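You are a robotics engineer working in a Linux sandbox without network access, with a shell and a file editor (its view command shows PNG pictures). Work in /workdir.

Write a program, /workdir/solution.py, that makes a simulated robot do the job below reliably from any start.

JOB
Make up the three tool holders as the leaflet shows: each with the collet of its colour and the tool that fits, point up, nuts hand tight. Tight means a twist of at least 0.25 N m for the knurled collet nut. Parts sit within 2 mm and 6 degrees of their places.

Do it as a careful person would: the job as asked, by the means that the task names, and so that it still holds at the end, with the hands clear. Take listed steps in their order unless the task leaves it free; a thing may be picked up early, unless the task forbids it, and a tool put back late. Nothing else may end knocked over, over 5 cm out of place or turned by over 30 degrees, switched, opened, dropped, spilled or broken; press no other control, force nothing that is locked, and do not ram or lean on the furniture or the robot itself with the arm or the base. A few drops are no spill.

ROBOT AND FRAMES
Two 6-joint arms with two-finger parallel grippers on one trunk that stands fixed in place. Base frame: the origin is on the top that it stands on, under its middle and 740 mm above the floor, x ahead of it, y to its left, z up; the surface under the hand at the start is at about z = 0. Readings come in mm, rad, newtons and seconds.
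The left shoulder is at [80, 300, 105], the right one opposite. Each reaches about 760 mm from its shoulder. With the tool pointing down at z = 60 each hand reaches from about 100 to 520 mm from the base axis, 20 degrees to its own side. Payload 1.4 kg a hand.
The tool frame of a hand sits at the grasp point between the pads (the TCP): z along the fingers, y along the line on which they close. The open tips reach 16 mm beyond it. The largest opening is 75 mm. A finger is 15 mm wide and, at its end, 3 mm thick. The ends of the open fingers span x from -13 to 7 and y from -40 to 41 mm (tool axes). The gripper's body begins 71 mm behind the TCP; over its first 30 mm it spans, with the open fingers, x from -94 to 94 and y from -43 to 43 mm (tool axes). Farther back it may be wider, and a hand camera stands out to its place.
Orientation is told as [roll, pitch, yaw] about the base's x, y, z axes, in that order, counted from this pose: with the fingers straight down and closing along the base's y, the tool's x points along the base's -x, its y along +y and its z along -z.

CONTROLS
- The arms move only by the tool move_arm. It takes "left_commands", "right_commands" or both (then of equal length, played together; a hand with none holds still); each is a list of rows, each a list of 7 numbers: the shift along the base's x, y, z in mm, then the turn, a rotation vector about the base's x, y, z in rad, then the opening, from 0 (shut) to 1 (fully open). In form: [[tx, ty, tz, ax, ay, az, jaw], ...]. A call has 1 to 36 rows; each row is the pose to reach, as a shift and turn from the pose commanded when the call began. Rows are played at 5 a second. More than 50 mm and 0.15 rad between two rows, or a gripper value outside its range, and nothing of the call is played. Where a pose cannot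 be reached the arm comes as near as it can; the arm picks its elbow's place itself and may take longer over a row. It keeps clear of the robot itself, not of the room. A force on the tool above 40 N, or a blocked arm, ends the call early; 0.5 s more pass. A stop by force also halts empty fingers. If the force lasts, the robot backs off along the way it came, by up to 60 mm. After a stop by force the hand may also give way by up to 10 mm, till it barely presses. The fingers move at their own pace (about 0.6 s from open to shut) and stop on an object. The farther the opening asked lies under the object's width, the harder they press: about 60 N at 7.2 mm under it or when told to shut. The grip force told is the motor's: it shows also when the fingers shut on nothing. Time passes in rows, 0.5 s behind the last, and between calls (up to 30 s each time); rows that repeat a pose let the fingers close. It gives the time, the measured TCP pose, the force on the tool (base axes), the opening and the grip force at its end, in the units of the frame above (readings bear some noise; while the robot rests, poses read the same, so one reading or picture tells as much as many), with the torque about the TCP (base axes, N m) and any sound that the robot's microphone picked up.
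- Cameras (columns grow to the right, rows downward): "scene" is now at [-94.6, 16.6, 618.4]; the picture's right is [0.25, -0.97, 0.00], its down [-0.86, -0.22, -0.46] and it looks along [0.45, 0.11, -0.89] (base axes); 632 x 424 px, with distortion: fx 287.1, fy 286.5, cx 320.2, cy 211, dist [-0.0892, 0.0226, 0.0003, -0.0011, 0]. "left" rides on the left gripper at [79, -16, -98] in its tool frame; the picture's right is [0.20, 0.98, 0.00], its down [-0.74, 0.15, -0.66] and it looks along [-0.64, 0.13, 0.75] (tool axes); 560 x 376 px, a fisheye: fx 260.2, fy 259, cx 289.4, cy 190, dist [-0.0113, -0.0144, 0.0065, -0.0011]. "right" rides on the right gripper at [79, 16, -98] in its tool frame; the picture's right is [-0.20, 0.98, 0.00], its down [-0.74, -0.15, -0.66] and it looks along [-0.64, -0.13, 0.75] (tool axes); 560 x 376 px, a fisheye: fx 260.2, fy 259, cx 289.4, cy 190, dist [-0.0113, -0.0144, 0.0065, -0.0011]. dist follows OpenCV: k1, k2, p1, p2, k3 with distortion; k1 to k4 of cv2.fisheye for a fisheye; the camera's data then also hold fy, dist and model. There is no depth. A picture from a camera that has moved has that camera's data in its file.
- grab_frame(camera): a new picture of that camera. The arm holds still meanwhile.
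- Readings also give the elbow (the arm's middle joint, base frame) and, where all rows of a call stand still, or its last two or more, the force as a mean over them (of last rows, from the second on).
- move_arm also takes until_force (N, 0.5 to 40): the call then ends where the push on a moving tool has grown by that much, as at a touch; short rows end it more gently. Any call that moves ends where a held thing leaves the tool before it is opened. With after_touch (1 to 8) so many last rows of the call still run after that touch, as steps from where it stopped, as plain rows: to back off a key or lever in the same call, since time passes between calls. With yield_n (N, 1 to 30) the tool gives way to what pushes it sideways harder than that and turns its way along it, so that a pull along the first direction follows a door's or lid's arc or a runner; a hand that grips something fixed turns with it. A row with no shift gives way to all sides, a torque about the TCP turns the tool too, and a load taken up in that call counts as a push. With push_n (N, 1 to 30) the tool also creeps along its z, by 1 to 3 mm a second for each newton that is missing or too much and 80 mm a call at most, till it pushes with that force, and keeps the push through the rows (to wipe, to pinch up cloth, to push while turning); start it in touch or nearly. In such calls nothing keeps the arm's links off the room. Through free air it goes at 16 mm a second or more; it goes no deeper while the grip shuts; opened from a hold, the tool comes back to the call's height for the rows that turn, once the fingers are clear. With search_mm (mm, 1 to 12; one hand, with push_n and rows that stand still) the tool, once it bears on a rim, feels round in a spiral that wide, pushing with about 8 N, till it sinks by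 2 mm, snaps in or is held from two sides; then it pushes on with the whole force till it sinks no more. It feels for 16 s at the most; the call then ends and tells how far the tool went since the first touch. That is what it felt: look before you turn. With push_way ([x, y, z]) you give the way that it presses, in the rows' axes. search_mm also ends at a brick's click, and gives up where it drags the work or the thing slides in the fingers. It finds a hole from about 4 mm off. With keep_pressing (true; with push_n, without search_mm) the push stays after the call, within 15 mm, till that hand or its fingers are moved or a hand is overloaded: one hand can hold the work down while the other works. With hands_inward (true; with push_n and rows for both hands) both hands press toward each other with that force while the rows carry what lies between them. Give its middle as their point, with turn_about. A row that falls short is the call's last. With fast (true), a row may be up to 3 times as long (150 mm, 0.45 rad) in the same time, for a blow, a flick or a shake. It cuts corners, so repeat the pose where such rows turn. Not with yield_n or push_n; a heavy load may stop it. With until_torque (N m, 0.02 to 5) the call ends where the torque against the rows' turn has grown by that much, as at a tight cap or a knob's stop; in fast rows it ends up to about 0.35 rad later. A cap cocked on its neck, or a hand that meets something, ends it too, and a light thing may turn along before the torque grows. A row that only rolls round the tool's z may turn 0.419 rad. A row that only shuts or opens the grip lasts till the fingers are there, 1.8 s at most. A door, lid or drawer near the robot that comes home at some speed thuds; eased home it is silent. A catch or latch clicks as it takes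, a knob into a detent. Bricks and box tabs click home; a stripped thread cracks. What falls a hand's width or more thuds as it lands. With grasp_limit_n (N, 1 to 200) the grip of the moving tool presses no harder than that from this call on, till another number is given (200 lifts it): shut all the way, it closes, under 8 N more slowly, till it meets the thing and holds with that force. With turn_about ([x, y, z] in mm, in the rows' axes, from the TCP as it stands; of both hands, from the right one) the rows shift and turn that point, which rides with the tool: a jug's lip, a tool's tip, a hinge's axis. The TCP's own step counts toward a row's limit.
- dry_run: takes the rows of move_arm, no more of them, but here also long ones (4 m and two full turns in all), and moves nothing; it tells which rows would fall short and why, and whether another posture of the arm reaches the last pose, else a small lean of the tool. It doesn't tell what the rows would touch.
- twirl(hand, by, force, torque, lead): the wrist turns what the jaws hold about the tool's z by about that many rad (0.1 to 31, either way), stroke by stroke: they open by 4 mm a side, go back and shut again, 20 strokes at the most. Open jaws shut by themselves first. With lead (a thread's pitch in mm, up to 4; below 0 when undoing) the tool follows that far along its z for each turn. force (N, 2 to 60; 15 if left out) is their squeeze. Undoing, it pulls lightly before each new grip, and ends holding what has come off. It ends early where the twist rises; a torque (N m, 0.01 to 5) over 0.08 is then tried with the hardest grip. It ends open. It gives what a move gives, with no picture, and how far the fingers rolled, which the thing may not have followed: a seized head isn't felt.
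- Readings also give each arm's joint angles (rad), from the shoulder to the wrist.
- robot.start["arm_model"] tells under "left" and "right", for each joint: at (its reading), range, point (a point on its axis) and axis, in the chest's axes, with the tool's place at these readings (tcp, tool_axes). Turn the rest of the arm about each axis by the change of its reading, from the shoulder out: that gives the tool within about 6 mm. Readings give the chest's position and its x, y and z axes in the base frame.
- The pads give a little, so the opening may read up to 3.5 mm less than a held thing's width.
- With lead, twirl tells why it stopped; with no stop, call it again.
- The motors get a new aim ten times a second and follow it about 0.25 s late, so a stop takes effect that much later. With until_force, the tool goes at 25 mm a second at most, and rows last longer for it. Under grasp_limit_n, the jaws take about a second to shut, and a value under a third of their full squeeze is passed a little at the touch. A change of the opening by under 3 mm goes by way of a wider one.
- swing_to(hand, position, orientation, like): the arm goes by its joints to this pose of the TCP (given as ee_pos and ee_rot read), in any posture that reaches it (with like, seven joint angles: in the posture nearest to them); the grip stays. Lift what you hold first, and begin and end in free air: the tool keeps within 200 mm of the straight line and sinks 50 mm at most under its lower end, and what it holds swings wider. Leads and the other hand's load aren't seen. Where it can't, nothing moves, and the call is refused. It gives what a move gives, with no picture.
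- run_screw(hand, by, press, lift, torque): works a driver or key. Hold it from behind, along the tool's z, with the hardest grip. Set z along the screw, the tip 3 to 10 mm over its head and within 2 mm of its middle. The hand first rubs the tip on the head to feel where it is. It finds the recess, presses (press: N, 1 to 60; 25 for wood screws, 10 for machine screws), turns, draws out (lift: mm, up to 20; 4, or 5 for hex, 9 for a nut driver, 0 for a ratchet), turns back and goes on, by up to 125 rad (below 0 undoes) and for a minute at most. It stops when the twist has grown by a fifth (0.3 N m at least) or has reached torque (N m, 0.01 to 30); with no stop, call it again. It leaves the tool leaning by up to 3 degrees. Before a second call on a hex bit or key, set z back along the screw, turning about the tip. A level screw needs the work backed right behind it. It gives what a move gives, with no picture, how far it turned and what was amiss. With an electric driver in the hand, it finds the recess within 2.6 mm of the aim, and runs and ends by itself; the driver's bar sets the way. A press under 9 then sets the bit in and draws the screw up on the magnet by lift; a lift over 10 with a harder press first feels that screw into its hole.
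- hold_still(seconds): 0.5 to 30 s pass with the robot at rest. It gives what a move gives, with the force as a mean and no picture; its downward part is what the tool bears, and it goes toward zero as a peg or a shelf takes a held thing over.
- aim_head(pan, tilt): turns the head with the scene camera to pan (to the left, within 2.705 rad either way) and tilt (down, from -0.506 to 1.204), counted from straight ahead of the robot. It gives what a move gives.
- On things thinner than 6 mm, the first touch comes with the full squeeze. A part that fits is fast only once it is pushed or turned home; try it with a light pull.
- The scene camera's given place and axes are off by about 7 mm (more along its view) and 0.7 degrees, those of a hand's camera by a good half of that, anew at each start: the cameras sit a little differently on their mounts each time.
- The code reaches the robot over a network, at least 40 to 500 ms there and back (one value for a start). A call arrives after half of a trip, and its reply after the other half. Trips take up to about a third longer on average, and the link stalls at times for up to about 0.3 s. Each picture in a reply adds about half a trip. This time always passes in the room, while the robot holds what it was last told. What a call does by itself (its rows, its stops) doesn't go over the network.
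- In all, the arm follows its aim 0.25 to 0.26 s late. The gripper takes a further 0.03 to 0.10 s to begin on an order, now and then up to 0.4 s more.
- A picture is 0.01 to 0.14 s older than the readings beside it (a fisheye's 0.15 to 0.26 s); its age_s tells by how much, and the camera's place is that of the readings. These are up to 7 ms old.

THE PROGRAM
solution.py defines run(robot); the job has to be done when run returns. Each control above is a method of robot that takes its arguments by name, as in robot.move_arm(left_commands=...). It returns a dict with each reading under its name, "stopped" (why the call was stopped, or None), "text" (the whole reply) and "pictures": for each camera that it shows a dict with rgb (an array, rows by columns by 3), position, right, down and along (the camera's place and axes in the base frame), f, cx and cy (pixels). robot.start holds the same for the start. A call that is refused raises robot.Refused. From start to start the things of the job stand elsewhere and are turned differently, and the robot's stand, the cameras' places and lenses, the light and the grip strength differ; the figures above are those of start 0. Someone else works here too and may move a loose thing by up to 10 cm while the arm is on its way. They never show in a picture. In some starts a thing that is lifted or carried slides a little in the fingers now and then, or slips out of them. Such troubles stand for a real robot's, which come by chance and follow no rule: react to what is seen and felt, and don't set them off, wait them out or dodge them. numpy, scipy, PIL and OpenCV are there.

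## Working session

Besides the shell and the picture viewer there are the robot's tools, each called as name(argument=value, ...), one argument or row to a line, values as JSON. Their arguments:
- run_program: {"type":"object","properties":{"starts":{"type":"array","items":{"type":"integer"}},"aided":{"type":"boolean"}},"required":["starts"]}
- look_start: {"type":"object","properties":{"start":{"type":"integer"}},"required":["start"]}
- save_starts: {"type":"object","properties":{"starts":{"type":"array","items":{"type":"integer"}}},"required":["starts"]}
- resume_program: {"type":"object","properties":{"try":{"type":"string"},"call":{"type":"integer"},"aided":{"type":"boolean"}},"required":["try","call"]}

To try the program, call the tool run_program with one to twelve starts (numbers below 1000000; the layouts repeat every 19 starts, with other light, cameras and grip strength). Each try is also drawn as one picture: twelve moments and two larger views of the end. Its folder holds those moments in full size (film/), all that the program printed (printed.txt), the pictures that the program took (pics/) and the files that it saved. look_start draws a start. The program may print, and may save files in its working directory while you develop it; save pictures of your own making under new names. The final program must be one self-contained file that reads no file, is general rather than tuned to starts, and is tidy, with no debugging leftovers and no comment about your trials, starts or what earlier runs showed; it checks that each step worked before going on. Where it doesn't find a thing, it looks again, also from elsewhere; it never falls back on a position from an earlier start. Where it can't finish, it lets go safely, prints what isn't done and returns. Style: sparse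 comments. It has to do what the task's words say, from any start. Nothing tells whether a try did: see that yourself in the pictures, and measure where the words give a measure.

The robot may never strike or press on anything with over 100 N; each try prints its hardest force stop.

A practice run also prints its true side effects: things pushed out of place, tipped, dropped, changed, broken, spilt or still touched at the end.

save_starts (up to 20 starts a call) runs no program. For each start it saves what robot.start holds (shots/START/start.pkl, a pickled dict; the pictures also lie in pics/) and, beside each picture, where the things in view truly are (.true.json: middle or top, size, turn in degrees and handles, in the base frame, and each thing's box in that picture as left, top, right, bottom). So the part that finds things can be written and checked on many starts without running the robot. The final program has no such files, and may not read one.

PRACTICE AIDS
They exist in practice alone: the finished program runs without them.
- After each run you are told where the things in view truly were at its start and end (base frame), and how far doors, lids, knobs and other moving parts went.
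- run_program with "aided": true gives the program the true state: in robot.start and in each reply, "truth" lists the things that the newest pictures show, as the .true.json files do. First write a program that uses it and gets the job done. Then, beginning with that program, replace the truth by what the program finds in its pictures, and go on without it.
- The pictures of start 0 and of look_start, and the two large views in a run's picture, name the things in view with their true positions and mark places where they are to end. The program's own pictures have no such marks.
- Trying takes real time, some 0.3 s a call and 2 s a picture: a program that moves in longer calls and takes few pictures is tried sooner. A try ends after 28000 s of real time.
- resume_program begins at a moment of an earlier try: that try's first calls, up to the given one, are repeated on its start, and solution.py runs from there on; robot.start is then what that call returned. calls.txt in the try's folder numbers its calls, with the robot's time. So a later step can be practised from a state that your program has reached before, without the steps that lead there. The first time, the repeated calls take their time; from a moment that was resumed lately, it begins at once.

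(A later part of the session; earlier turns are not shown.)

```bash
cd /workdir; cat src/i_job.py
```

```text
class Target:
    """Where a part is to go: its pose there, from how far above it comes, and what it may touch."""

    def __init__(self, pose, rise=40., skip=()):
        self.pose, self.rise, self.skip = pose, rise, skip


class Job(Rig):
    # Offsets for one attempt after another: along the camera's view, where the doubt is greatest, and across it.
    NUDGES = [(0, 0), (-.4, 0), (-1.3, 0), (1.3, 0), (-2.4, 0), (-.5, .9), (-.5, -.9), (2.4, 0), (.4, 0), (-3.6, 0)]
    SWINGS = [(x, 0) for x in (3.7, -5.1, 5.1, -6.6, 6.6, -8.1, 8.1)]
    TWIST = .6

    def __init__(self, robot):
        super().__init__(robot)
        self.finished, self.troubles = set(), {}

    def stack(self, colour):
        return [self.scene.holders[colour], *(p for p in self.scene.parts if p.holder == colour)]

    def on(self, colour, kind):
        return next((p for p in self.scene.parts if (p.holder, p.kind) == (colour, kind)), None)

    def over(self, colour, height):
        return Pose(self.scene.holders[colour].pose.p + height * UP)

    def seat(self, kind, colour):
        stack = self.stack(colour)
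        top = max(t.pose.p[2] + t.shape.height for t in stack)
        return Target(self.over(colour, SEATS[kind]), top + (SLIDE + 8 if kind == 'tool' else 16) - SEATS[kind], stack)

    def access(self, arm, part, hold, target):
        """The cost and the spin of the best way down to a target with that hold."""
        room = Room(self.scene, arm, part.opening(hold), [part, *target.skip])
        grasps = [hand_at(target.pose, spin, hold) for spin in SPINS]
        costs = [room.cost([g.moved(f * target.rise * UP) for f in (0, 1, .5)]) for g in grasps]
        waist, best = target.pose(UP * min(part.shape.height - 8, 28)), (np.inf, 0.)
        for cost, i in sorted(zip(costs, range(len(costs)))):
            if cost < best[0]:
                eyes = [grasps[i](arm.given_mount.p) + rise * UP for rise in (0, target.rise)]
                best = min(best, (cost + sum(room.hidden(waist, eye, 4) for eye in eyes), SPINS[i]))
        return best

    def plan(self, part, start, target):
        """The cost, arm, hold and spin of the best pick from which the part can go to the target."""
        best = np.inf, None, None, None
        for (hold, cost), arm in product(holds(part, start, target.pose), self.arms):
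            if cost < best[0]:
                more, spin = self.access(arm, part, hold, Target(start, part.lift - 4))
                cost += more
            if cost < best[0]:
                cost += self.access(arm, part, hold, target)[0]
            if cost < best[0]:
                best = cost, arm, hold, spin
        return best

    def stops(self, part, places):
        """Poses to set a part down in. One that is upside down is let go before it lies quite level."""
        tilt = 1.8 if part.pose.z[2] < -.5 else None
        lying = [part.resting(place, heading(a), tilt) for place in places for a in SPINS[::5]]
        return [part.resting(place) for place in places] + lying

    def choose(self, part, seat):
        """The best pick, and the free place on the bench to take the part to first if that is easier."""
        cost, *pick = self.plan(part, part.level, seat)
        stop, slim = None, part.kind == 'tool'
        for pose in self.stops(part, self.scene.free_places(part, (240, 0, 0))[:4]) if part.slot is None else ():
            useful = pose.z[2] < .5 if slim else pose.z[2] > .5 or part.pose.z[2] < .5
            if useful and cost > (4 if slim else 1.5):
                first, *other = self.plan(part, part.level, Target(pose))
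                settled = part.resting(pose(part.waist) * (1, 1, 0), pose.z)
                if first + 1 < cost and (both := first + 1 + self.plan(part, settled, seat)[0]) < cost:
                    cost, pick, stop = both, other, Target(pose)
        return cost, pick, stop

    def fetch(self, part, seat):
        for _ in range(3):
            if part.kind == 'tool' and part.slot is None and part.sure < .6:
                self.inspect(part.place, part.eyes)
        cost, pick, stop = self.choose(part, seat)
        if cost == np.inf:
            if part not in self.inspect(part.place, part.eyes):
                self.scene.doubt(part)
            raise Trouble('it is out of reach')
        LOG and print('PLAN', part.name, cost, pick[0].name, angle(pick[1].z, -UP), pick[2], part.pose.p, stop and stop.pose.p)  #D
        self.pick(part, *pick)
        if stop:
            self.set_down(pick[0], stop)

    def set_down(self, arm, target):
        part = arm.held
        spin = self.access(arm, part, arm.hold, target)[1]
        at = lambda rise: hand_at(target.pose.moved(rise * UP), spin, arm.hold)
        self.travel(arm, arm.solve(at(target.rise)))
        self.regard(arm)
        arm.settle(at(7), 1.5, 8)
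        arm.go(at(-4), 2, free=False)
        self.release(arm)
        part.pose = part.last = Pose(part.pose.p * (1, 1, 0) + target.pose.p * UP, target.pose.R)
        part.sure = 0.
        arm.go(at(40), 8, free=False)

    def measure(self, pic, part, shift):
        """Fits a part that rests somewhere near its known pose, and tells whether it shows there."""
        scene, start, rise = self.scene, part.guesses[0], .5
        if part in scene.in_block:
            level, = scene.tool_block.guesses
            block = Sighting(pic, TOOL_BLOCK, level, on_bench(3, .03, .25), scene.things(scene.tool_block))
            if block.score > .4:
                scene.set_tool_block(pic, block.pose)
            start, shift, rise = part.pose, .5, .05
        seen = Sighting(pic, part.shape, start, part.freedoms(start, shift, rise), scene.things(part))
        LOG and print('measure', part.name, seen.score, seen.pose.p - start.p, LOG.off(part, seen.pose))  #D
        if seen.score > .3:
            part.pose = seen.pose
        return seen.score > .3 or part in scene.in_block and block.score > .4

    def pick(self, part, arm, hold, spin):
        scene, expected, gap = self.scene, part.pose, part.opening(hold)
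        at = lambda rise: hand_at(part.level.moved(rise * UP), spin, hold)
        arm.shunned.append(at(0))
        self.travel(arm, arm.solve(at(40)), gap)
        if part not in scene.notice(self.look(arm), expected.p, 170):
            scene.doubt(part)
            raise Trouble('it is not where it was')
        arm.shunned.pop()
        shifted = norm(part.pose.p - expected.p) > 18 or angle(part.pose.z, expected.z) > .3
        if shifted or Room(scene, arm, gap, [part]).cost([at(1), at(20)]) == np.inf:
            raise Trouble('it stands elsewhere')
        try:
            arm.settle(at(35), 1.5)
            arm.settle(at(4), 1.5, 8)
            if not self.measure(self.look(arm), part, 3):
                raise Trouble('it is not where it was')
            if part.place[2] < 9:  # so thin that the fingertips have to bear on the bench
                arm.settle(at(2), .7)
                arm.go(at(-2), 2, free=False)
            else:
                arm.settle(at(0), .7)
            part.traces.clear()
            arm.grip(0)
            if not arm.spans(part, hold):
                raise Trouble('the fingers did not close on it')
            self.measure(self.look(arm), part, 1.5)
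        except Trouble:
            arm.shunned.append(at(0))
            arm.grip(gap)
            arm.go(arm.tool.moved(max(at(40).p[2] - arm.tool.p[2], 2) * UP), free=False)
            raise
        arm.held, arm.hold = part, arm.tool.inv() @ part.pose @ Pose(R=rot(spin * UP))
        self.lift(arm)

    def lift(self, arm):
        part, hold = arm.held, arm.hold
        start, rise, part.slot = part.level, part.lift, None
        arm.go(arm.tool.moved(rise * UP), 5, free=False)
        self.regard(arm)
        if norm(arm.hold.p - hold.p) > 8:
            self.set_down(arm, Target(start, 20))
            raise Trouble('it slid in the fingers')

    def regard(self, arm):
        """Looks where the hand is and how the part sits in it. A tool's slide shows too faintly; it is felt."""
        part, pic = arm.held, self.look(arm)
        pose, pad, side, none = arm.load, arm.tool(6 * UP), arm.tool.R[:, 1], np.zeros(3)
        ray = unit(pose.p - pic.pose.p)
        across = np.c_[np.r_[.4 * side, none], np.r_[.4 * np.cross(ray, side), none], np.r_[none, .01 * ray]]
        fitted = lambda guess: Sighting(pic, part.shape, guess, across, self.scene.things(part), pad)
        if part.kind == 'tool':
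            pic.free &= self.scene.clear_of(pic, [t for colour in COLOURS for t in self.stack(colour)])
        best = fitted(pose)
        while part.kind != 'tool':
            guesses = [best.pose.moved(-by * best.pose.z) for by in range(-4, 21, 2)]
            guesses += [best.pose.moved(turn=by * side, about=best.pose(UP * part.waist))
                        for by in np.arange(-.8, .81, .1) if best.score < .4]
            other = max(map(fitted, guesses), key=lambda seen: seen.score)
            if other.score < best.score + .08:
                break
            best = other
        LOG and print('regard', best.score, (pose.inv() @ best.pose).p, 'SLID' * bool(norm(pose.p - best.pose.p) > 1.8), LOG.off(part, best.pose))  #D
        part.pose, arm.hold = best.pose, arm.tool.inv() @ best.pose

    def touch(self, arm, height):
        """The held part bears on a face at that height: it has slid, or its distance from the camera was misjudged."""
        load, eye = arm.load, (arm.tool @ arm.mount()).p
        early = load.p[2] - height + arm.force[2] / 12
        slid = arm.held.kind == 'tool' and early > 2.5
        end = load(-early * UP) if slid else load.p + unit(load.p - eye) * np.clip(early, -2.5, 2.5)
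        gripped = load(load.local(arm.tool(6 * UP)) * UP)
        LOG and print('touch', end - load.p, 'SLID' * bool(slid))  #D
        arm.hold = arm.tool.inv() @ load.moved(end - load.p, swing(load.z, gripped - end))

    def put(self, arm, colour):
        part, target = arm.held, self.seat(arm.held.kind, colour)
        try:
            self.insert(arm, colour, target)
            self.release(arm)
        except Trouble:
            if part.pose or norm((part.last.p - target.pose.p)[:2]) > 40:
                raise
            arm.grip(part.width + 13)  # it may have dropped into place
        part.pose, part.holder = target.pose, colour
        arm.go(self.above(arm, arm.tool), 8, free=False)

    def insert(self, arm, colour, target):
        """Lowers the held part into its seat; where it catches on the rim, tries again a little to the side."""
        part = arm.held
        mouth, high = MOUTHS[part.kind], SEATS[part.kind] + target.rise
        within, entered, floor = dict(collet=(.8, 91, 81), tool=(.45, 104, 79), nut=(.6, 97, 90))[part.kind]
        cost, spin = self.access(arm, part, arm.hold, target)
        if cost == np.inf:
            self.put_away(arm)
            raise Trouble('the holder is out of reach with this hold')
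        at = lambda height: hand_at(self.over(colour, height), spin, arm.hold)
        self.travel(arm, arm.solve(at(high)))
        self.regard(arm)
        arm.settle(at(high), 1.5)
        hover = mouth + 3 + SLIDE * (part.kind == 'tool')
        try:
            for attempt, nudge in enumerate(self.NUDGES + self.SWINGS * (part.kind == 'tool') + self.NUDGES[:5]):
                aim = lambda height: at(height).moved(rot(spin * UP) @ (*nudge, 0))
                astray = lambda: norm((arm.load.p - (aim(0) @ arm.hold).p)[:2])
                for _ in range(3):
                    arm.settle(aim(hover), within, 6)
                    self.regard(arm)
                    if astray() < 1.6 * within:
                        break
                LOG and print('hover', nudge, arm.load.p - self.over(colour, 0).p, arm.force)  #D
                if part.kind != 'collet':
                    arm.lower(aim, hover, floor, 8)
                elif arm.lower(aim, hover, entered, 3, 4 + attempt / 2):  # pressed on the rim, it would swing
                    arm.lower(aim, entered, floor, 8)
                if arm.load.p[2] < entered and astray() < 7:
                    break
                if part.kind != 'nut' and arm.load.p[2] > mouth - 6 and astray() < 6:
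                    self.touch(arm, mouth)
                hover = mouth + 3
                arm.go(arm.tool.moved(UP * max(hover + 1 - arm.load.p[2], 2)), 4, free=False)
            else:
                raise DeadEnd('it does not go in')
        except Trouble:
            if arm.held:
                arm.go(arm.tool.moved(UP * max(high - arm.load.p[2], 2)), 6, free=False)
            raise

    def put_away(self, arm):
        """Sets down what the hand holds: on a free place nearby or, failing that, on whatever is below."""
        if arm.held:
            places = self.scene.free_places(arm.held, arm.tool.p * (1, 1, 0))
            targets = [Target(pose) for pose in self.stops(arm.held, places)]
            standing = 2 if arm.held.kind == 'tool' else -2
            costs = [self.access(arm, arm.held, arm.hold, t)[0] + standing * t.pose.z[2] for t in targets]
            if min(costs) < np.inf:
                with suppress(Trouble):
                    self.set_down(arm, targets[np.argmin(costs)])
        if part := arm.held:
            hand, start = arm.tool, arm.load.p[2]
            arm.lower(lambda height: hand.moved((height - start) * UP), start, 0, 6)
            self.release(arm)
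            part.lose()
            arm.go(hand, 8, free=False)

    def release(self, arm):
        part, arm.held = arm.held, None
        arm.play([arm.q])
        arm.grip(part.span(arm.hold) + 13)

    def above(self, arm, pose):
        """A pose up and back from a grasp, as far as the arm allows."""
        ways = [pose.moved(rise * UP - back * pose.z) for rise, back in ((20, 25), (0, 40), (26, 0), (0, 25), (0, 10))]
        return next((way for way in ways if arm.slack(arm.solve(way)) > .025), ways[-1])

    def shows(self, pic, part):
        """How far above its supposed place a part on a holder shows; None if it is not there."""
        others = self.scene.things(part)
        seen = Sighting(pic, part.shape, part.pose, on_bench(.3, rise=3), others)
        if part.kind == 'tool':
            ring = Edges.circle(self.over(part.holder, MOUTHS['tool']).p, 8.5, 1).X
            behind = part.shape.hides(part.pose, pic.pose.p, ring, -1.5)
            tint = sample(pic.tints[part.holder], pic.project(ring))
            there = seen.score > .45 or tint[behind].sum() < .4 * tint[~behind].mean() * behind.sum()
            LOG and print('ring', tint[behind].mean(), tint[~behind].mean())  #D
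        else:
            there = seen.score > .35 and paint(pic, part, seen.pose, pic.free > 0)[0] > .3
        LOG and print('check', part.name, seen.score, paint(pic, part, seen.pose, pic.free > 0)[0], seen.pose.p - part.pose.p, LOG.off(part, seen.pose))  #D
        return seen.pose.p[2] - part.pose.p[2] if there and pic.anchored else None

    def check(self, part):
        """Makes sure that a part sits where it should, looking from other sides in case of doubt."""
        arm = min(self.arms, key=lambda arm: norm(arm.tool.p - part.place))
        eyes, heights = [(arm.tool @ arm.mount()).p], []
        for _ in range(3):
            pic = self.view_anew(arm, part.place, eyes) if heights else self.look(arm)
            heights.append(self.shows(pic, part))
            if heights[-1] is not None and abs(heights[-1]) < 2:
                return
        if heights.count(None) > 1:
            part.lose()
            raise Trouble('it is not on the holder')
        raise DeadEnd('it does not sit at its height')

    def strokes(self, nut):
        """The arm, hold and first and last spin of the longest easy stroke round a nut."""
        best = 0, None
        for tilt, arm in product(TILTS, self.arms):
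            hold, room = hold_of(nut, tilt), Room(self.scene, arm, nut.width + 14, self.stack(nut.holder))
            grasps = [hand_at(self.over(nut.holder, NUT_HOME - 3), spin, hold) for spin in SPINS]
            easy = np.array([room.cost([g, g.moved(35 * UP)]) < 1.6 for g in grasps] * 2)
            for i in np.flatnonzero(easy[1:len(SPINS) + 1] & ~easy[:len(SPINS)]):
                span = min(np.argmin(easy[i + 1:]) - 1, 20) * (SPINS[1] - SPINS[0])
                merit = min(span, 2.6) * (1 - .5 * abs(tilt)) * (1 - norm(nut.pose.p - arm.base) / 3000)
                middle, half = SPINS[(i + 1) % len(SPINS)] + span / 2, min(span, 2.8) / 2
                if merit > best[0]:
                    best = merit, (arm, hold, middle + half, middle - half)
        if best[1] is None:
            raise Trouble('there is no room to turn it')
        return best[1]

    def tighten(self, nut):
        colour, gap = nut.holder, nut.width + 14
        arm, hold, first, last = self.strokes(nut)
        LOG and print('strokes', arm.name, angle(hold.z, -UP), first, last)  #D
        middle = (first + last) / 2
        at = lambda spin, sunk=0: hand_at(nut.pose.moved(-sunk * UP), spin, hold)
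        spin = lambda: middle + rotvec(arm.tool.R @ at(middle).R.T)[2]
        twist = lambda: (arm.torque + np.cross(arm.tool.p - nut.pose.p, arm.force) / 1000)[2]

        def arc(end, step=.11, sunk=0):
            return [arm.solve(at(s, sunk)) for s in np.linspace(spin(), end, int(abs(end - spin()) / step) + 2)]

        def turn():
            """Runs the nut down briskly while there is thread left, and feels its way near the end."""
            before, left = spin(), (SEATS['nut'] - NUT_HOME) / THREAD_LEAD - .8 - nut.turned
            by, step, sunk, torque = (left, .11, 3, .6) if left > .3 else (.3, .04, 1, .3)
            if arm.follow(arc(max(last, before - by), step, sunk), free=False, until_torque=torque) or twist() > .25:
                for goal in spin() - .03 * np.arange(1, 8):
                    LOG and print('  twist', twist(), goal, spin(), arm.force)  #D
                    if twist() >= self.TWIST:
                        break
                    arm.play(arc(goal, sunk=1)[1:])
            nut.turned += before - spin()
            nut.pose = self.over(colour, max(NUT_HOME, SEATS['nut'] - nut.turned * THREAD_LEAD))
            LOG and print('  stroke', nut.turned, twist(), arm.force, (arm.tool @ hold).p - self.over(colour, 0).p)  #D

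        arm.shunned.append(at(middle))
        self.travel(arm, arm.solve(self.above(arm, at(middle))), gap)
        arm.shunned.pop()
        self.look(arm)
        arm.settle(self.above(arm, at(middle)), 2)
        arm.settle(at(middle), 1.5, 8)
        try:
            for _ in range(120):
                if not arm.spans(nut, hold) or spin() < last + .1:
                    arm.play([arm.q] * 2, gap)
                    arm.follow(arc(first))
                    arm.settle(at(first), 1.3)
                    arm.grip(0)
                    if not arm.spans(nut, hold):
                        raise Trouble('the fingers did not close on it')
                turn()
                if twist() >= self.TWIST:
                    break
            else:
                raise Trouble('it turns without getting tight')
            LOG and print('TIGHT', nut.turned, twist())  #D
            print(f'The nut on the {colour} holder is tightened to {twist():.2f} N m.')
        finally:
            arm.play([arm.q] * 2, gap)
            arm.follow(arc(middle))
            arm.go(self.above(arm, arm.tool), 8, free=False)
        nut.pose = self.over(colour, NUT_HOME)

    def share(self, parts, colour):
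        """Which of several like parts a holder gets, so that all have short ways to go."""
        parts = [p for p in parts if p.pose]
        colours = [colour] + [c for c in COLOURS if c != colour and not self.on(c, parts[0].kind)][:len(parts) - 1]
        ways = [[norm(p.pose.p - self.over(c, 0).p) ** 2 for p in parts] for c in colours]
        return parts[linear_sum_assignment(ways)[1][0]]

    def fit(self, kind, colour):
        """One attempt at getting a part of that kind onto a holder."""
        scene = self.scene
        if not any(arm.held for arm in self.arms) and not self.on(colour, kind):
            parts = scene.loose(dict(collet=[scene.collets[colour]], tool=[scene.tools[colour]], nut=scene.nuts)[kind])
            self.glance()
            if not any(part.pose for part in parts):
                self.search(parts[0])
            self.fetch(self.share(parts, colour), self.seat(kind, colour))
        for arm in self.arms:
            if arm.held:
                self.put(arm, colour)
        if part := self.on(colour, kind):
            self.check(part)
            if kind == 'nut':
                self.tighten(part)
                self.check(part)
            self.finished.add((kind, colour))

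    def step(self, kind, colour):
        """Tries a step until it is done or has failed too often."""
        for _ in range(10):
            try:
                self.fit(kind, colour)
            except Trouble as trouble:
                LOG and print('TROUBLE', kind, colour, trouble)  #D
                self.troubles[colour] = trouble
                if isinstance(trouble, DeadEnd):
                    break
            if (kind, colour) in self.finished:
                break
        for arm in self.arms:
            with suppress(Trouble):
                self.put_away(arm)

    def lacking(self, colour):
        return next((kind for kind in SEATS if (kind, colour) not in self.finished), None)

    def work(self):
        """Goes through the leaflet's steps; what is left over is tried again after its step, and at the end."""
        for kind, colour in product([kind for kind in SEATS for _ in range(2)] + [*SEATS], COLOURS):
            if self.lacking(colour) == kind:
                self.scene.ghosts.clear()
                self.step(kind, colour)


def run(robot):
    job = Job(robot)
    try:
        job.survey()
        job.work()
    except Exception as error:  # whatever it is, the hands still have to let go
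        LOG and print(_tb.format_exc())  #D
        print(f'Stopped early: {error}.')
    for arm, action in product(job.arms, (job.put_away, job.park)):
        with suppress(Trouble):
            action(arm)
    for colour in filter(job.lacking, COLOURS):
        print(f'Not done: the {colour} holder, from its {job.lacking(colour)} on '
              f'({job.troubles.get(colour, "not begun")}).')
```

```bash
cd /workdir; cat src/g_plan.py src/h_rig.py
```

```text
TILTS = (.2, 0, .35, .5, -.2, .65, -.4, .8, .72, -.55, 1.)


def stance(arm, yaw, radius, height, pitch=0.):
    place = arm.base * (1, 1, 0) + radius * heading(yaw) + height * UP
    return arm.solve(Pose(place, rot(yaw * UP) @ rot((0, -pitch, 0)) @ DOWN))


def hold_of(part, tilt, depth=20):
    """Pose of a part in the tool frame, when the fingers meet its axis at an angle and pass it by `depth` at most."""
    R = DOWN @ rot((0, tilt, 0))
    pad = np.array([-3., 0, 4] if part.kind == 'nut' else [-1., 0, 8])
    beyond, _, along = (([(7.2, 0, 16), (-4.7, 0, 16)] - pad) @ R).T
    height = dict(nut=3.5, collet=17, tool=part.shape.height - 29)[part.kind] - along.min()
    if abs(tilt) > 2:
        height = part.shape.height - 3.5 - along.max()
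    excess = max((beyond * np.sign(tilt)).max() - depth, 0)
    return Pose(pad + R @ (excess * np.sign(tilt), 0, -height), R)


def holds(part, start, end):
    """Ways to hold a part from one pose to another, each with its cost."""
    before, after = angle(start.z, UP), angle(end.z, UP)
    if before + after < .5:
        return [(hold_of(part, tilt), 2 * (tilt - .15) ** 2) for tilt in TILTS]
    tilts = [(sign * ((before + after) / 2 + more), 4 * more ** 2)
             for more in (0, .06, -.06, .12, .22, -.3, .35, .5) for sign in (1, -1)]
    ways = [(hold_of(part, tilt, part.shape.radius - 1), cost) for tilt, cost in tilts]
    if abs(before - after) < .5 and part.kind == 'tool':
        ways += [(hold @ Pose(by * UP), cost + .5) for hold, cost in ways[:2] for by in (-20, 15, 30)]
    elif abs(before - after) < .5:
        ways += [(hold_of(part, sign * (before + more), 4.5), 1)
                 for more in (0, .3, -.3, .55, -.55) for sign in (1, -1)]
        endwise = [DOWN @ rot((sign * np.pi / 2, 0, 0)) for sign in (1, -1)]
        ways += [(Pose((-1, 0, 9) - R[:, 2] * part.shape.height / 2, R), .5) for R in endwise]
    return ways


def hand_at(place, spin, hold):
    return place @ Pose(R=rot(spin * UP)) @ hold.inv()


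class Room:
    """The free space of one arm, while the other one is at rest. The hand stays high until the tools are found."""

    def __init__(self, scene, arm, gap, skip=()):
        self.arm, self.gap = arm, gap
        self.things = scene.things(scene.feet[arm], arm.held, *skip) + [Thing('mast', MAST, Pose((-130, 0, 280)))]
        self.centres = np.array([t.pose(UP * t.shape.height / 2) for t in self.things])
        self.sizes = np.array([np.hypot(t.shape.radius, t.shape.height / 2) for t in self.things])
        other, = (a for a in scene.arms if a is not arm)
        self.other = other.body(other.rest, other.gap)
        self.load, self.floor = np.zeros((0, 4)), 0 if scene.tool_block.pose else 95

    def at(self, q):
        """Least distance to anything; the fingertips may come nearer than the rest, and bear on what is below."""
        X, r = self.arm.body(q, self.gap)
        X[r < 2] += 2.5 * UP
        r = r + np.clip(.7 * (r - 6), 0, np.where(r < 20, 9, 5))
        least = min(self.arm.leeway(q, self.gap), 4 * (X[:, 2] - r - self.floor * (r < 55)).min())
        X, r = np.r_[X, self.arm.real(q)(self.load[:, :3])], np.r_[r, self.load[:, 3]]
        least = min(least, (norm(X[:, None] - self.other[0]) - r[:, None] - self.other[1]).min() - 20, 60)
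        bounds = (norm(X[:, None] - self.centres) - r[:, None]).min(0) - self.sizes
        for i in np.argsort(bounds):
            if bounds[i] < least:
                thing = self.things[i]
                least = min(least, (thing.shape.distance(thing.pose, X) - r).min())
        return least

    def cost(self, poses):
        """How awkward it is to take these poses one after another; infinite if the arm can't."""
        qs = []
        if abs(poses[0].R[2, 1]) > .6:
            return np.inf
        for pose in poses:
            qs.append(self.arm.solve(pose))
            if self.arm.slack(qs[-1]) < .04 or abs(qs[-1][4]) > 1.2:
                return np.inf
        room = min(map(self.at, qs))
        if room < 1:
            return np.inf
        slack, side, roll = min(map(self.arm.slack, qs)), *np.abs(qs).max(0)[4:]
        failed = sum(2 * ramp(norm(turn), .8, 0) for shift, turn in map(poses[0].to, self.arm.shunned)
                     if norm(shift) < 20)
        return 3 * ramp(room, 20, 0) ** 2 + 1.5 * ramp(slack, .2, .04) ** 2 + .5 * side ** 2 + .1 * roll ** 2 + failed

    def hidden(self, point, eye, grow):
        near = norm(np.cross(self.centres - eye, unit(point - eye))) < self.sizes + grow
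        return any(t.shape.distance(t.pose, [point])[0] > grow + 2 and t.shape.hides(t.pose, eye, [point], grow)[0]
                   for t in compress(self.things, near))

    def vantage(self, point, distance, dislike, margin):
        """Motor angles from which the hand's camera has a good view of a point."""
        arm, options = self.arm, []
        for spin, pitch, aside, far in product(SPINS, (-.3, 0, .2, .45, .7), (-.5, 0, .5), (.85, 1, 1.25, 1.6, 2.2)):
            R = rot(spin * UP) @ rot((0, -pitch, 0)) @ DOWN
            eye = point - far * distance * R @ unit((-.39, aside, .92))
            q = arm.solve(Pose(eye - R @ (79, 0, -98), R))
            if arm.slack(q) > .04 and abs(q[4]) < 1.1:
                cost = 2 * abs(np.log(far)) + 3 * abs(aside) + (pitch < 0) + .2 * q[4] ** 2 + .05 * q[5] ** 2
                options.append((cost + dislike(q, eye), q, eye))
        for _, q, eye in sorted(options, key=lambda option: option[0]):
            if self.at(q) > margin and not self.hidden(point, eye, 13):
                return q
        raise Trouble('there is no place to look from')

    def route(self, start, end, margin):
        """Motor angles along a free way between two postures; a load is kept upright if it can be."""
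        arm = self.arm

        def upright(q):
            pose = arm.real(q)
            return arm.solve(pose.moved(turn=swing((pose @ arm.hold).z, UP)))

        manners = [(np.copy, margin, 300), (np.copy, margin / 2, 600)]
        if arm.held:
            shape = arm.held.shape
            inset = min(shape.radius, 11)
            heights = np.linspace(inset - SLIDE * (arm.held.kind == 'tool'), shape.height - inset, 8)
            self.load = np.c_[arm.hold(heights[:, None] * UP), np.full(8, 1.1 * shape.radius)]
            if max(angle((arm.real(q) @ arm.hold).z, UP) for q in (start, end)) < .12:
                manners.insert(0, (upright, .8 * margin, 200))
        for manner in manners:
            if path := self.connect(start, end, *manner):
                return path
        raise Trouble('there is no free way for the arm')

    def connect(self, start, end, posture, margin, tries):
        arm, ends = self.arm, [(q, self.at(q) - 2) for q in (start, end)]
        span = lambda a, b: norm((b - a) * arm.LEVERS)
        steps = lambda a, b: np.linspace(a, b, int(span(a, b) / 18) + 2)[1:]
        slack = min(.02, arm.slack(start) - .01)

        def allowed(q):
            return arm.slack(q) > slack and self.at(q) > min(margin, *(room + .12 * span(q, e) for e, room in ends))

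        free = lambda a, b: all(allowed(posture(q)) for q in [*steps(a, b)[::-4], *steps(a, b)])
        chance, high = np.random.default_rng(0), stance(arm, 0, 250, 260, .75)
        trees, whole = ([[start]], [[end]]), [start, end] if free(start, end) else None
        for i in range(tries):
            if whole:
                return [posture(q) for a, b in zip(whole, whole[1:]) for q in steps(a, b)][:-1] + [end]
            mine, theirs = trees[i % 2], trees[1 - i % 2]
            path = mine[0 if i < 12 else chance.integers(len(mine))]
            q = path[-1] + (high - path[-1]) * (0, 1, 1, 1, 1, 1) * ((i // 2 + 1) / 6 if i < 12 else chance.random())
            q = posture(q + chance.normal(size=6) * (.3, .25, .3, .3, .2, .6) * (i >= 12) * chance.random())
            if free(path[-1], q):
                mine.append(path + [q])
                for back in sorted(theirs, key=lambda back: span(back[-1], q))[:3]:
                    if not whole and free(q, back[-1]):
                        whole = (mine[-1] + back[::-1])[::-1 if i % 2 else 1]


class Rig:
    """The robot at its bench: looks, and moves one arm at a time through free space."""

    HEAD_DOUBT = np.diag([5, 5, 10, .009, .009, .009]) ** 2

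    def __init__(self, robot):
        self.robot = robot
        self.arms = [Arm(robot, name) for name in HANDS]
        self.scene = Scene(self.arms)

    def other(self, arm):
        return self.arms[arm is self.arms[0]]

    def look(self, arm):
        """Takes a picture by hand; where it shows the fixture, the arm learns where it really is."""
        trim, arm.trim = arm.trim, Pose()
        pic = arm.picture()
        self.scene.hide_arms(pic, [self.other(arm)])
        play, doubt = arm.camera_doubt(arm.q)
        covariance = self.scene.register(pic, play + doubt)
        if covariance is None:
            arm.trim, pic.pose = trim, trim @ pic.pose
        else:
            arm.learn(lambda error: np.r_[pic.pose.to(arm.real(arm.q, error) @ arm.mount(error))], play + covariance)
            arm.trim = pic.pose @ (arm.tool @ arm.mount()).inv()
            arm.views += 1
        pic.anchored = covariance is not None
        return pic

    def glance(self, data=None):
        """Brings the scene up to date from the head's camera."""
        scene, pic = self.scene, Picture(data or self.robot.grab_frame(camera='scene')['pictures']['scene'])
        scene.hide_arms(pic, self.arms)
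        if scene.fixture or scene.find_fixture(pic):
            scene.register(pic, self.HEAD_DOUBT)
            scene.find_leaflet(pic)
            scene.notice(pic)
        return pic

    def travel(self, arm, q, gap=None):
        self.park(self.other(arm))
        self.drive(arm, q, gap)

    def drive(self, arm, q, gap=None):
        room = Room(self.scene, arm, max(gap or 0, arm.gap))
        path = room.route(arm.joints(arm.aim), q, 25 if arm.views else 45)
        arm.trim, arm.lead = Pose(), arm.FRICTION.copy()
        arm.play(arm.paced(path, 28 if arm.held else 38) + [q], gap)

    def park(self, arm):
        if norm(arm.rest - arm.q) > .15:
            self.drive(arm, arm.rest)

    def stand_back(self):
        for arm in self.arms:
            self.park(arm)

    def view(self, arm, point, dislike):
        room = Room(self.scene, arm, arm.OPENING)
        self.travel(arm, room.vantage(point, 210, dislike, 25 if arm.views else 45), arm.OPENING)
        return self.look(arm)

    def view_anew(self, arm, point, eyes):
        """Looks at a point from a place that is not yet in the list, and adds it."""
        pic = self.view(arm, point, lambda q, eye: sum(ramp(norm(eye - e), 150, 0) for e in eyes)
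                        + 2 * angle(eye - point, UP) ** 2)
        eyes.append(pic.pose.p)
        return pic

    def inspect(self, point, eyes):
        """Looks at a point with the nearer hand, and gives the parts that show."""
        for arm in sorted(self.arms, key=lambda arm: norm(arm.base - point)):
            with suppress(Trouble):
                return self.scene.notice(self.view_anew(arm, point, eyes))
        return []

    def calibrate(self, arm):
        """Looks at the fixture with the wrist bent in different ways."""
        nearest = min((h.pose.p for h in self.scene.holders.values()), key=lambda p: norm(p - arm.base))
        for wrist in ((0, 0, 0), (-.3, .5, 1.2), (-1.1, 0, 0), (-.3, -.5, -1.2), (-.5, 0, 0), (0, 0, .6), (0, 0, -.6)):
            if arm.views < 4:
                pic = self.view(arm, nearest + 60 * UP, lambda q, eye: norm((q[3:] - wrist) * (3, 2, 1)))
                if pic.anchored:
                    self.scene.notice(pic)
        if arm.views < 2:
            raise Trouble(f'the {arm.name} camera does not find the fixture')

    def survey(self):
        scene = self.scene
        self.glance(self.robot.start['pictures']['scene'])
        for pan, tilt in ((0, 1.), (-.4, .9), (.4, .9), (0, 1.2)):
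            if not (scene.fixture and scene.leaflet.pose):
                self.robot.aim_head(pan=pan, tilt=tilt)
                self.glance()
        if not scene.fixture:
            raise Trouble('the holders are not to be seen')
        self.robot.aim_head(pan=0, tilt=1.05)
        for arm in self.arms:
            self.calibrate(arm)
            arm.rest = stance(arm, 1.5 * arm.side, 370, 230, .55)
            self.park(arm)
        self.search(scene.tools['red'])

    def search(self, part):
        """Looks for a part from one place after another, beginning where it was last."""
        scene, eyes = self.scene, []
        places = [arm.base * (1, 1, 0) + r * heading(a * arm.side) for r, a in
                  ((160, .7), (330, .7), (240, 1.7), (300, -.2), (230, -1.1), (450, -.5), (480, .2))
                  for arm in self.arms[::-1]]
        places += [scene.fixture((x, y, 0)) for x in (110, -110) for y in (-100, 100)]
        if part.last:
            places = sorted([part.last.p * (1, 1, 0)] * 4 + places, key=lambda p: norm(p - part.last.p))
        self.stand_back()
        for place in places:
            self.glance()
            if part.pose is None:
                self.inspect(place + 15 * UP, eyes)
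            if part.pose:
                return
        raise DeadEnd(f'the {part.name} is nowhere to be seen')
```

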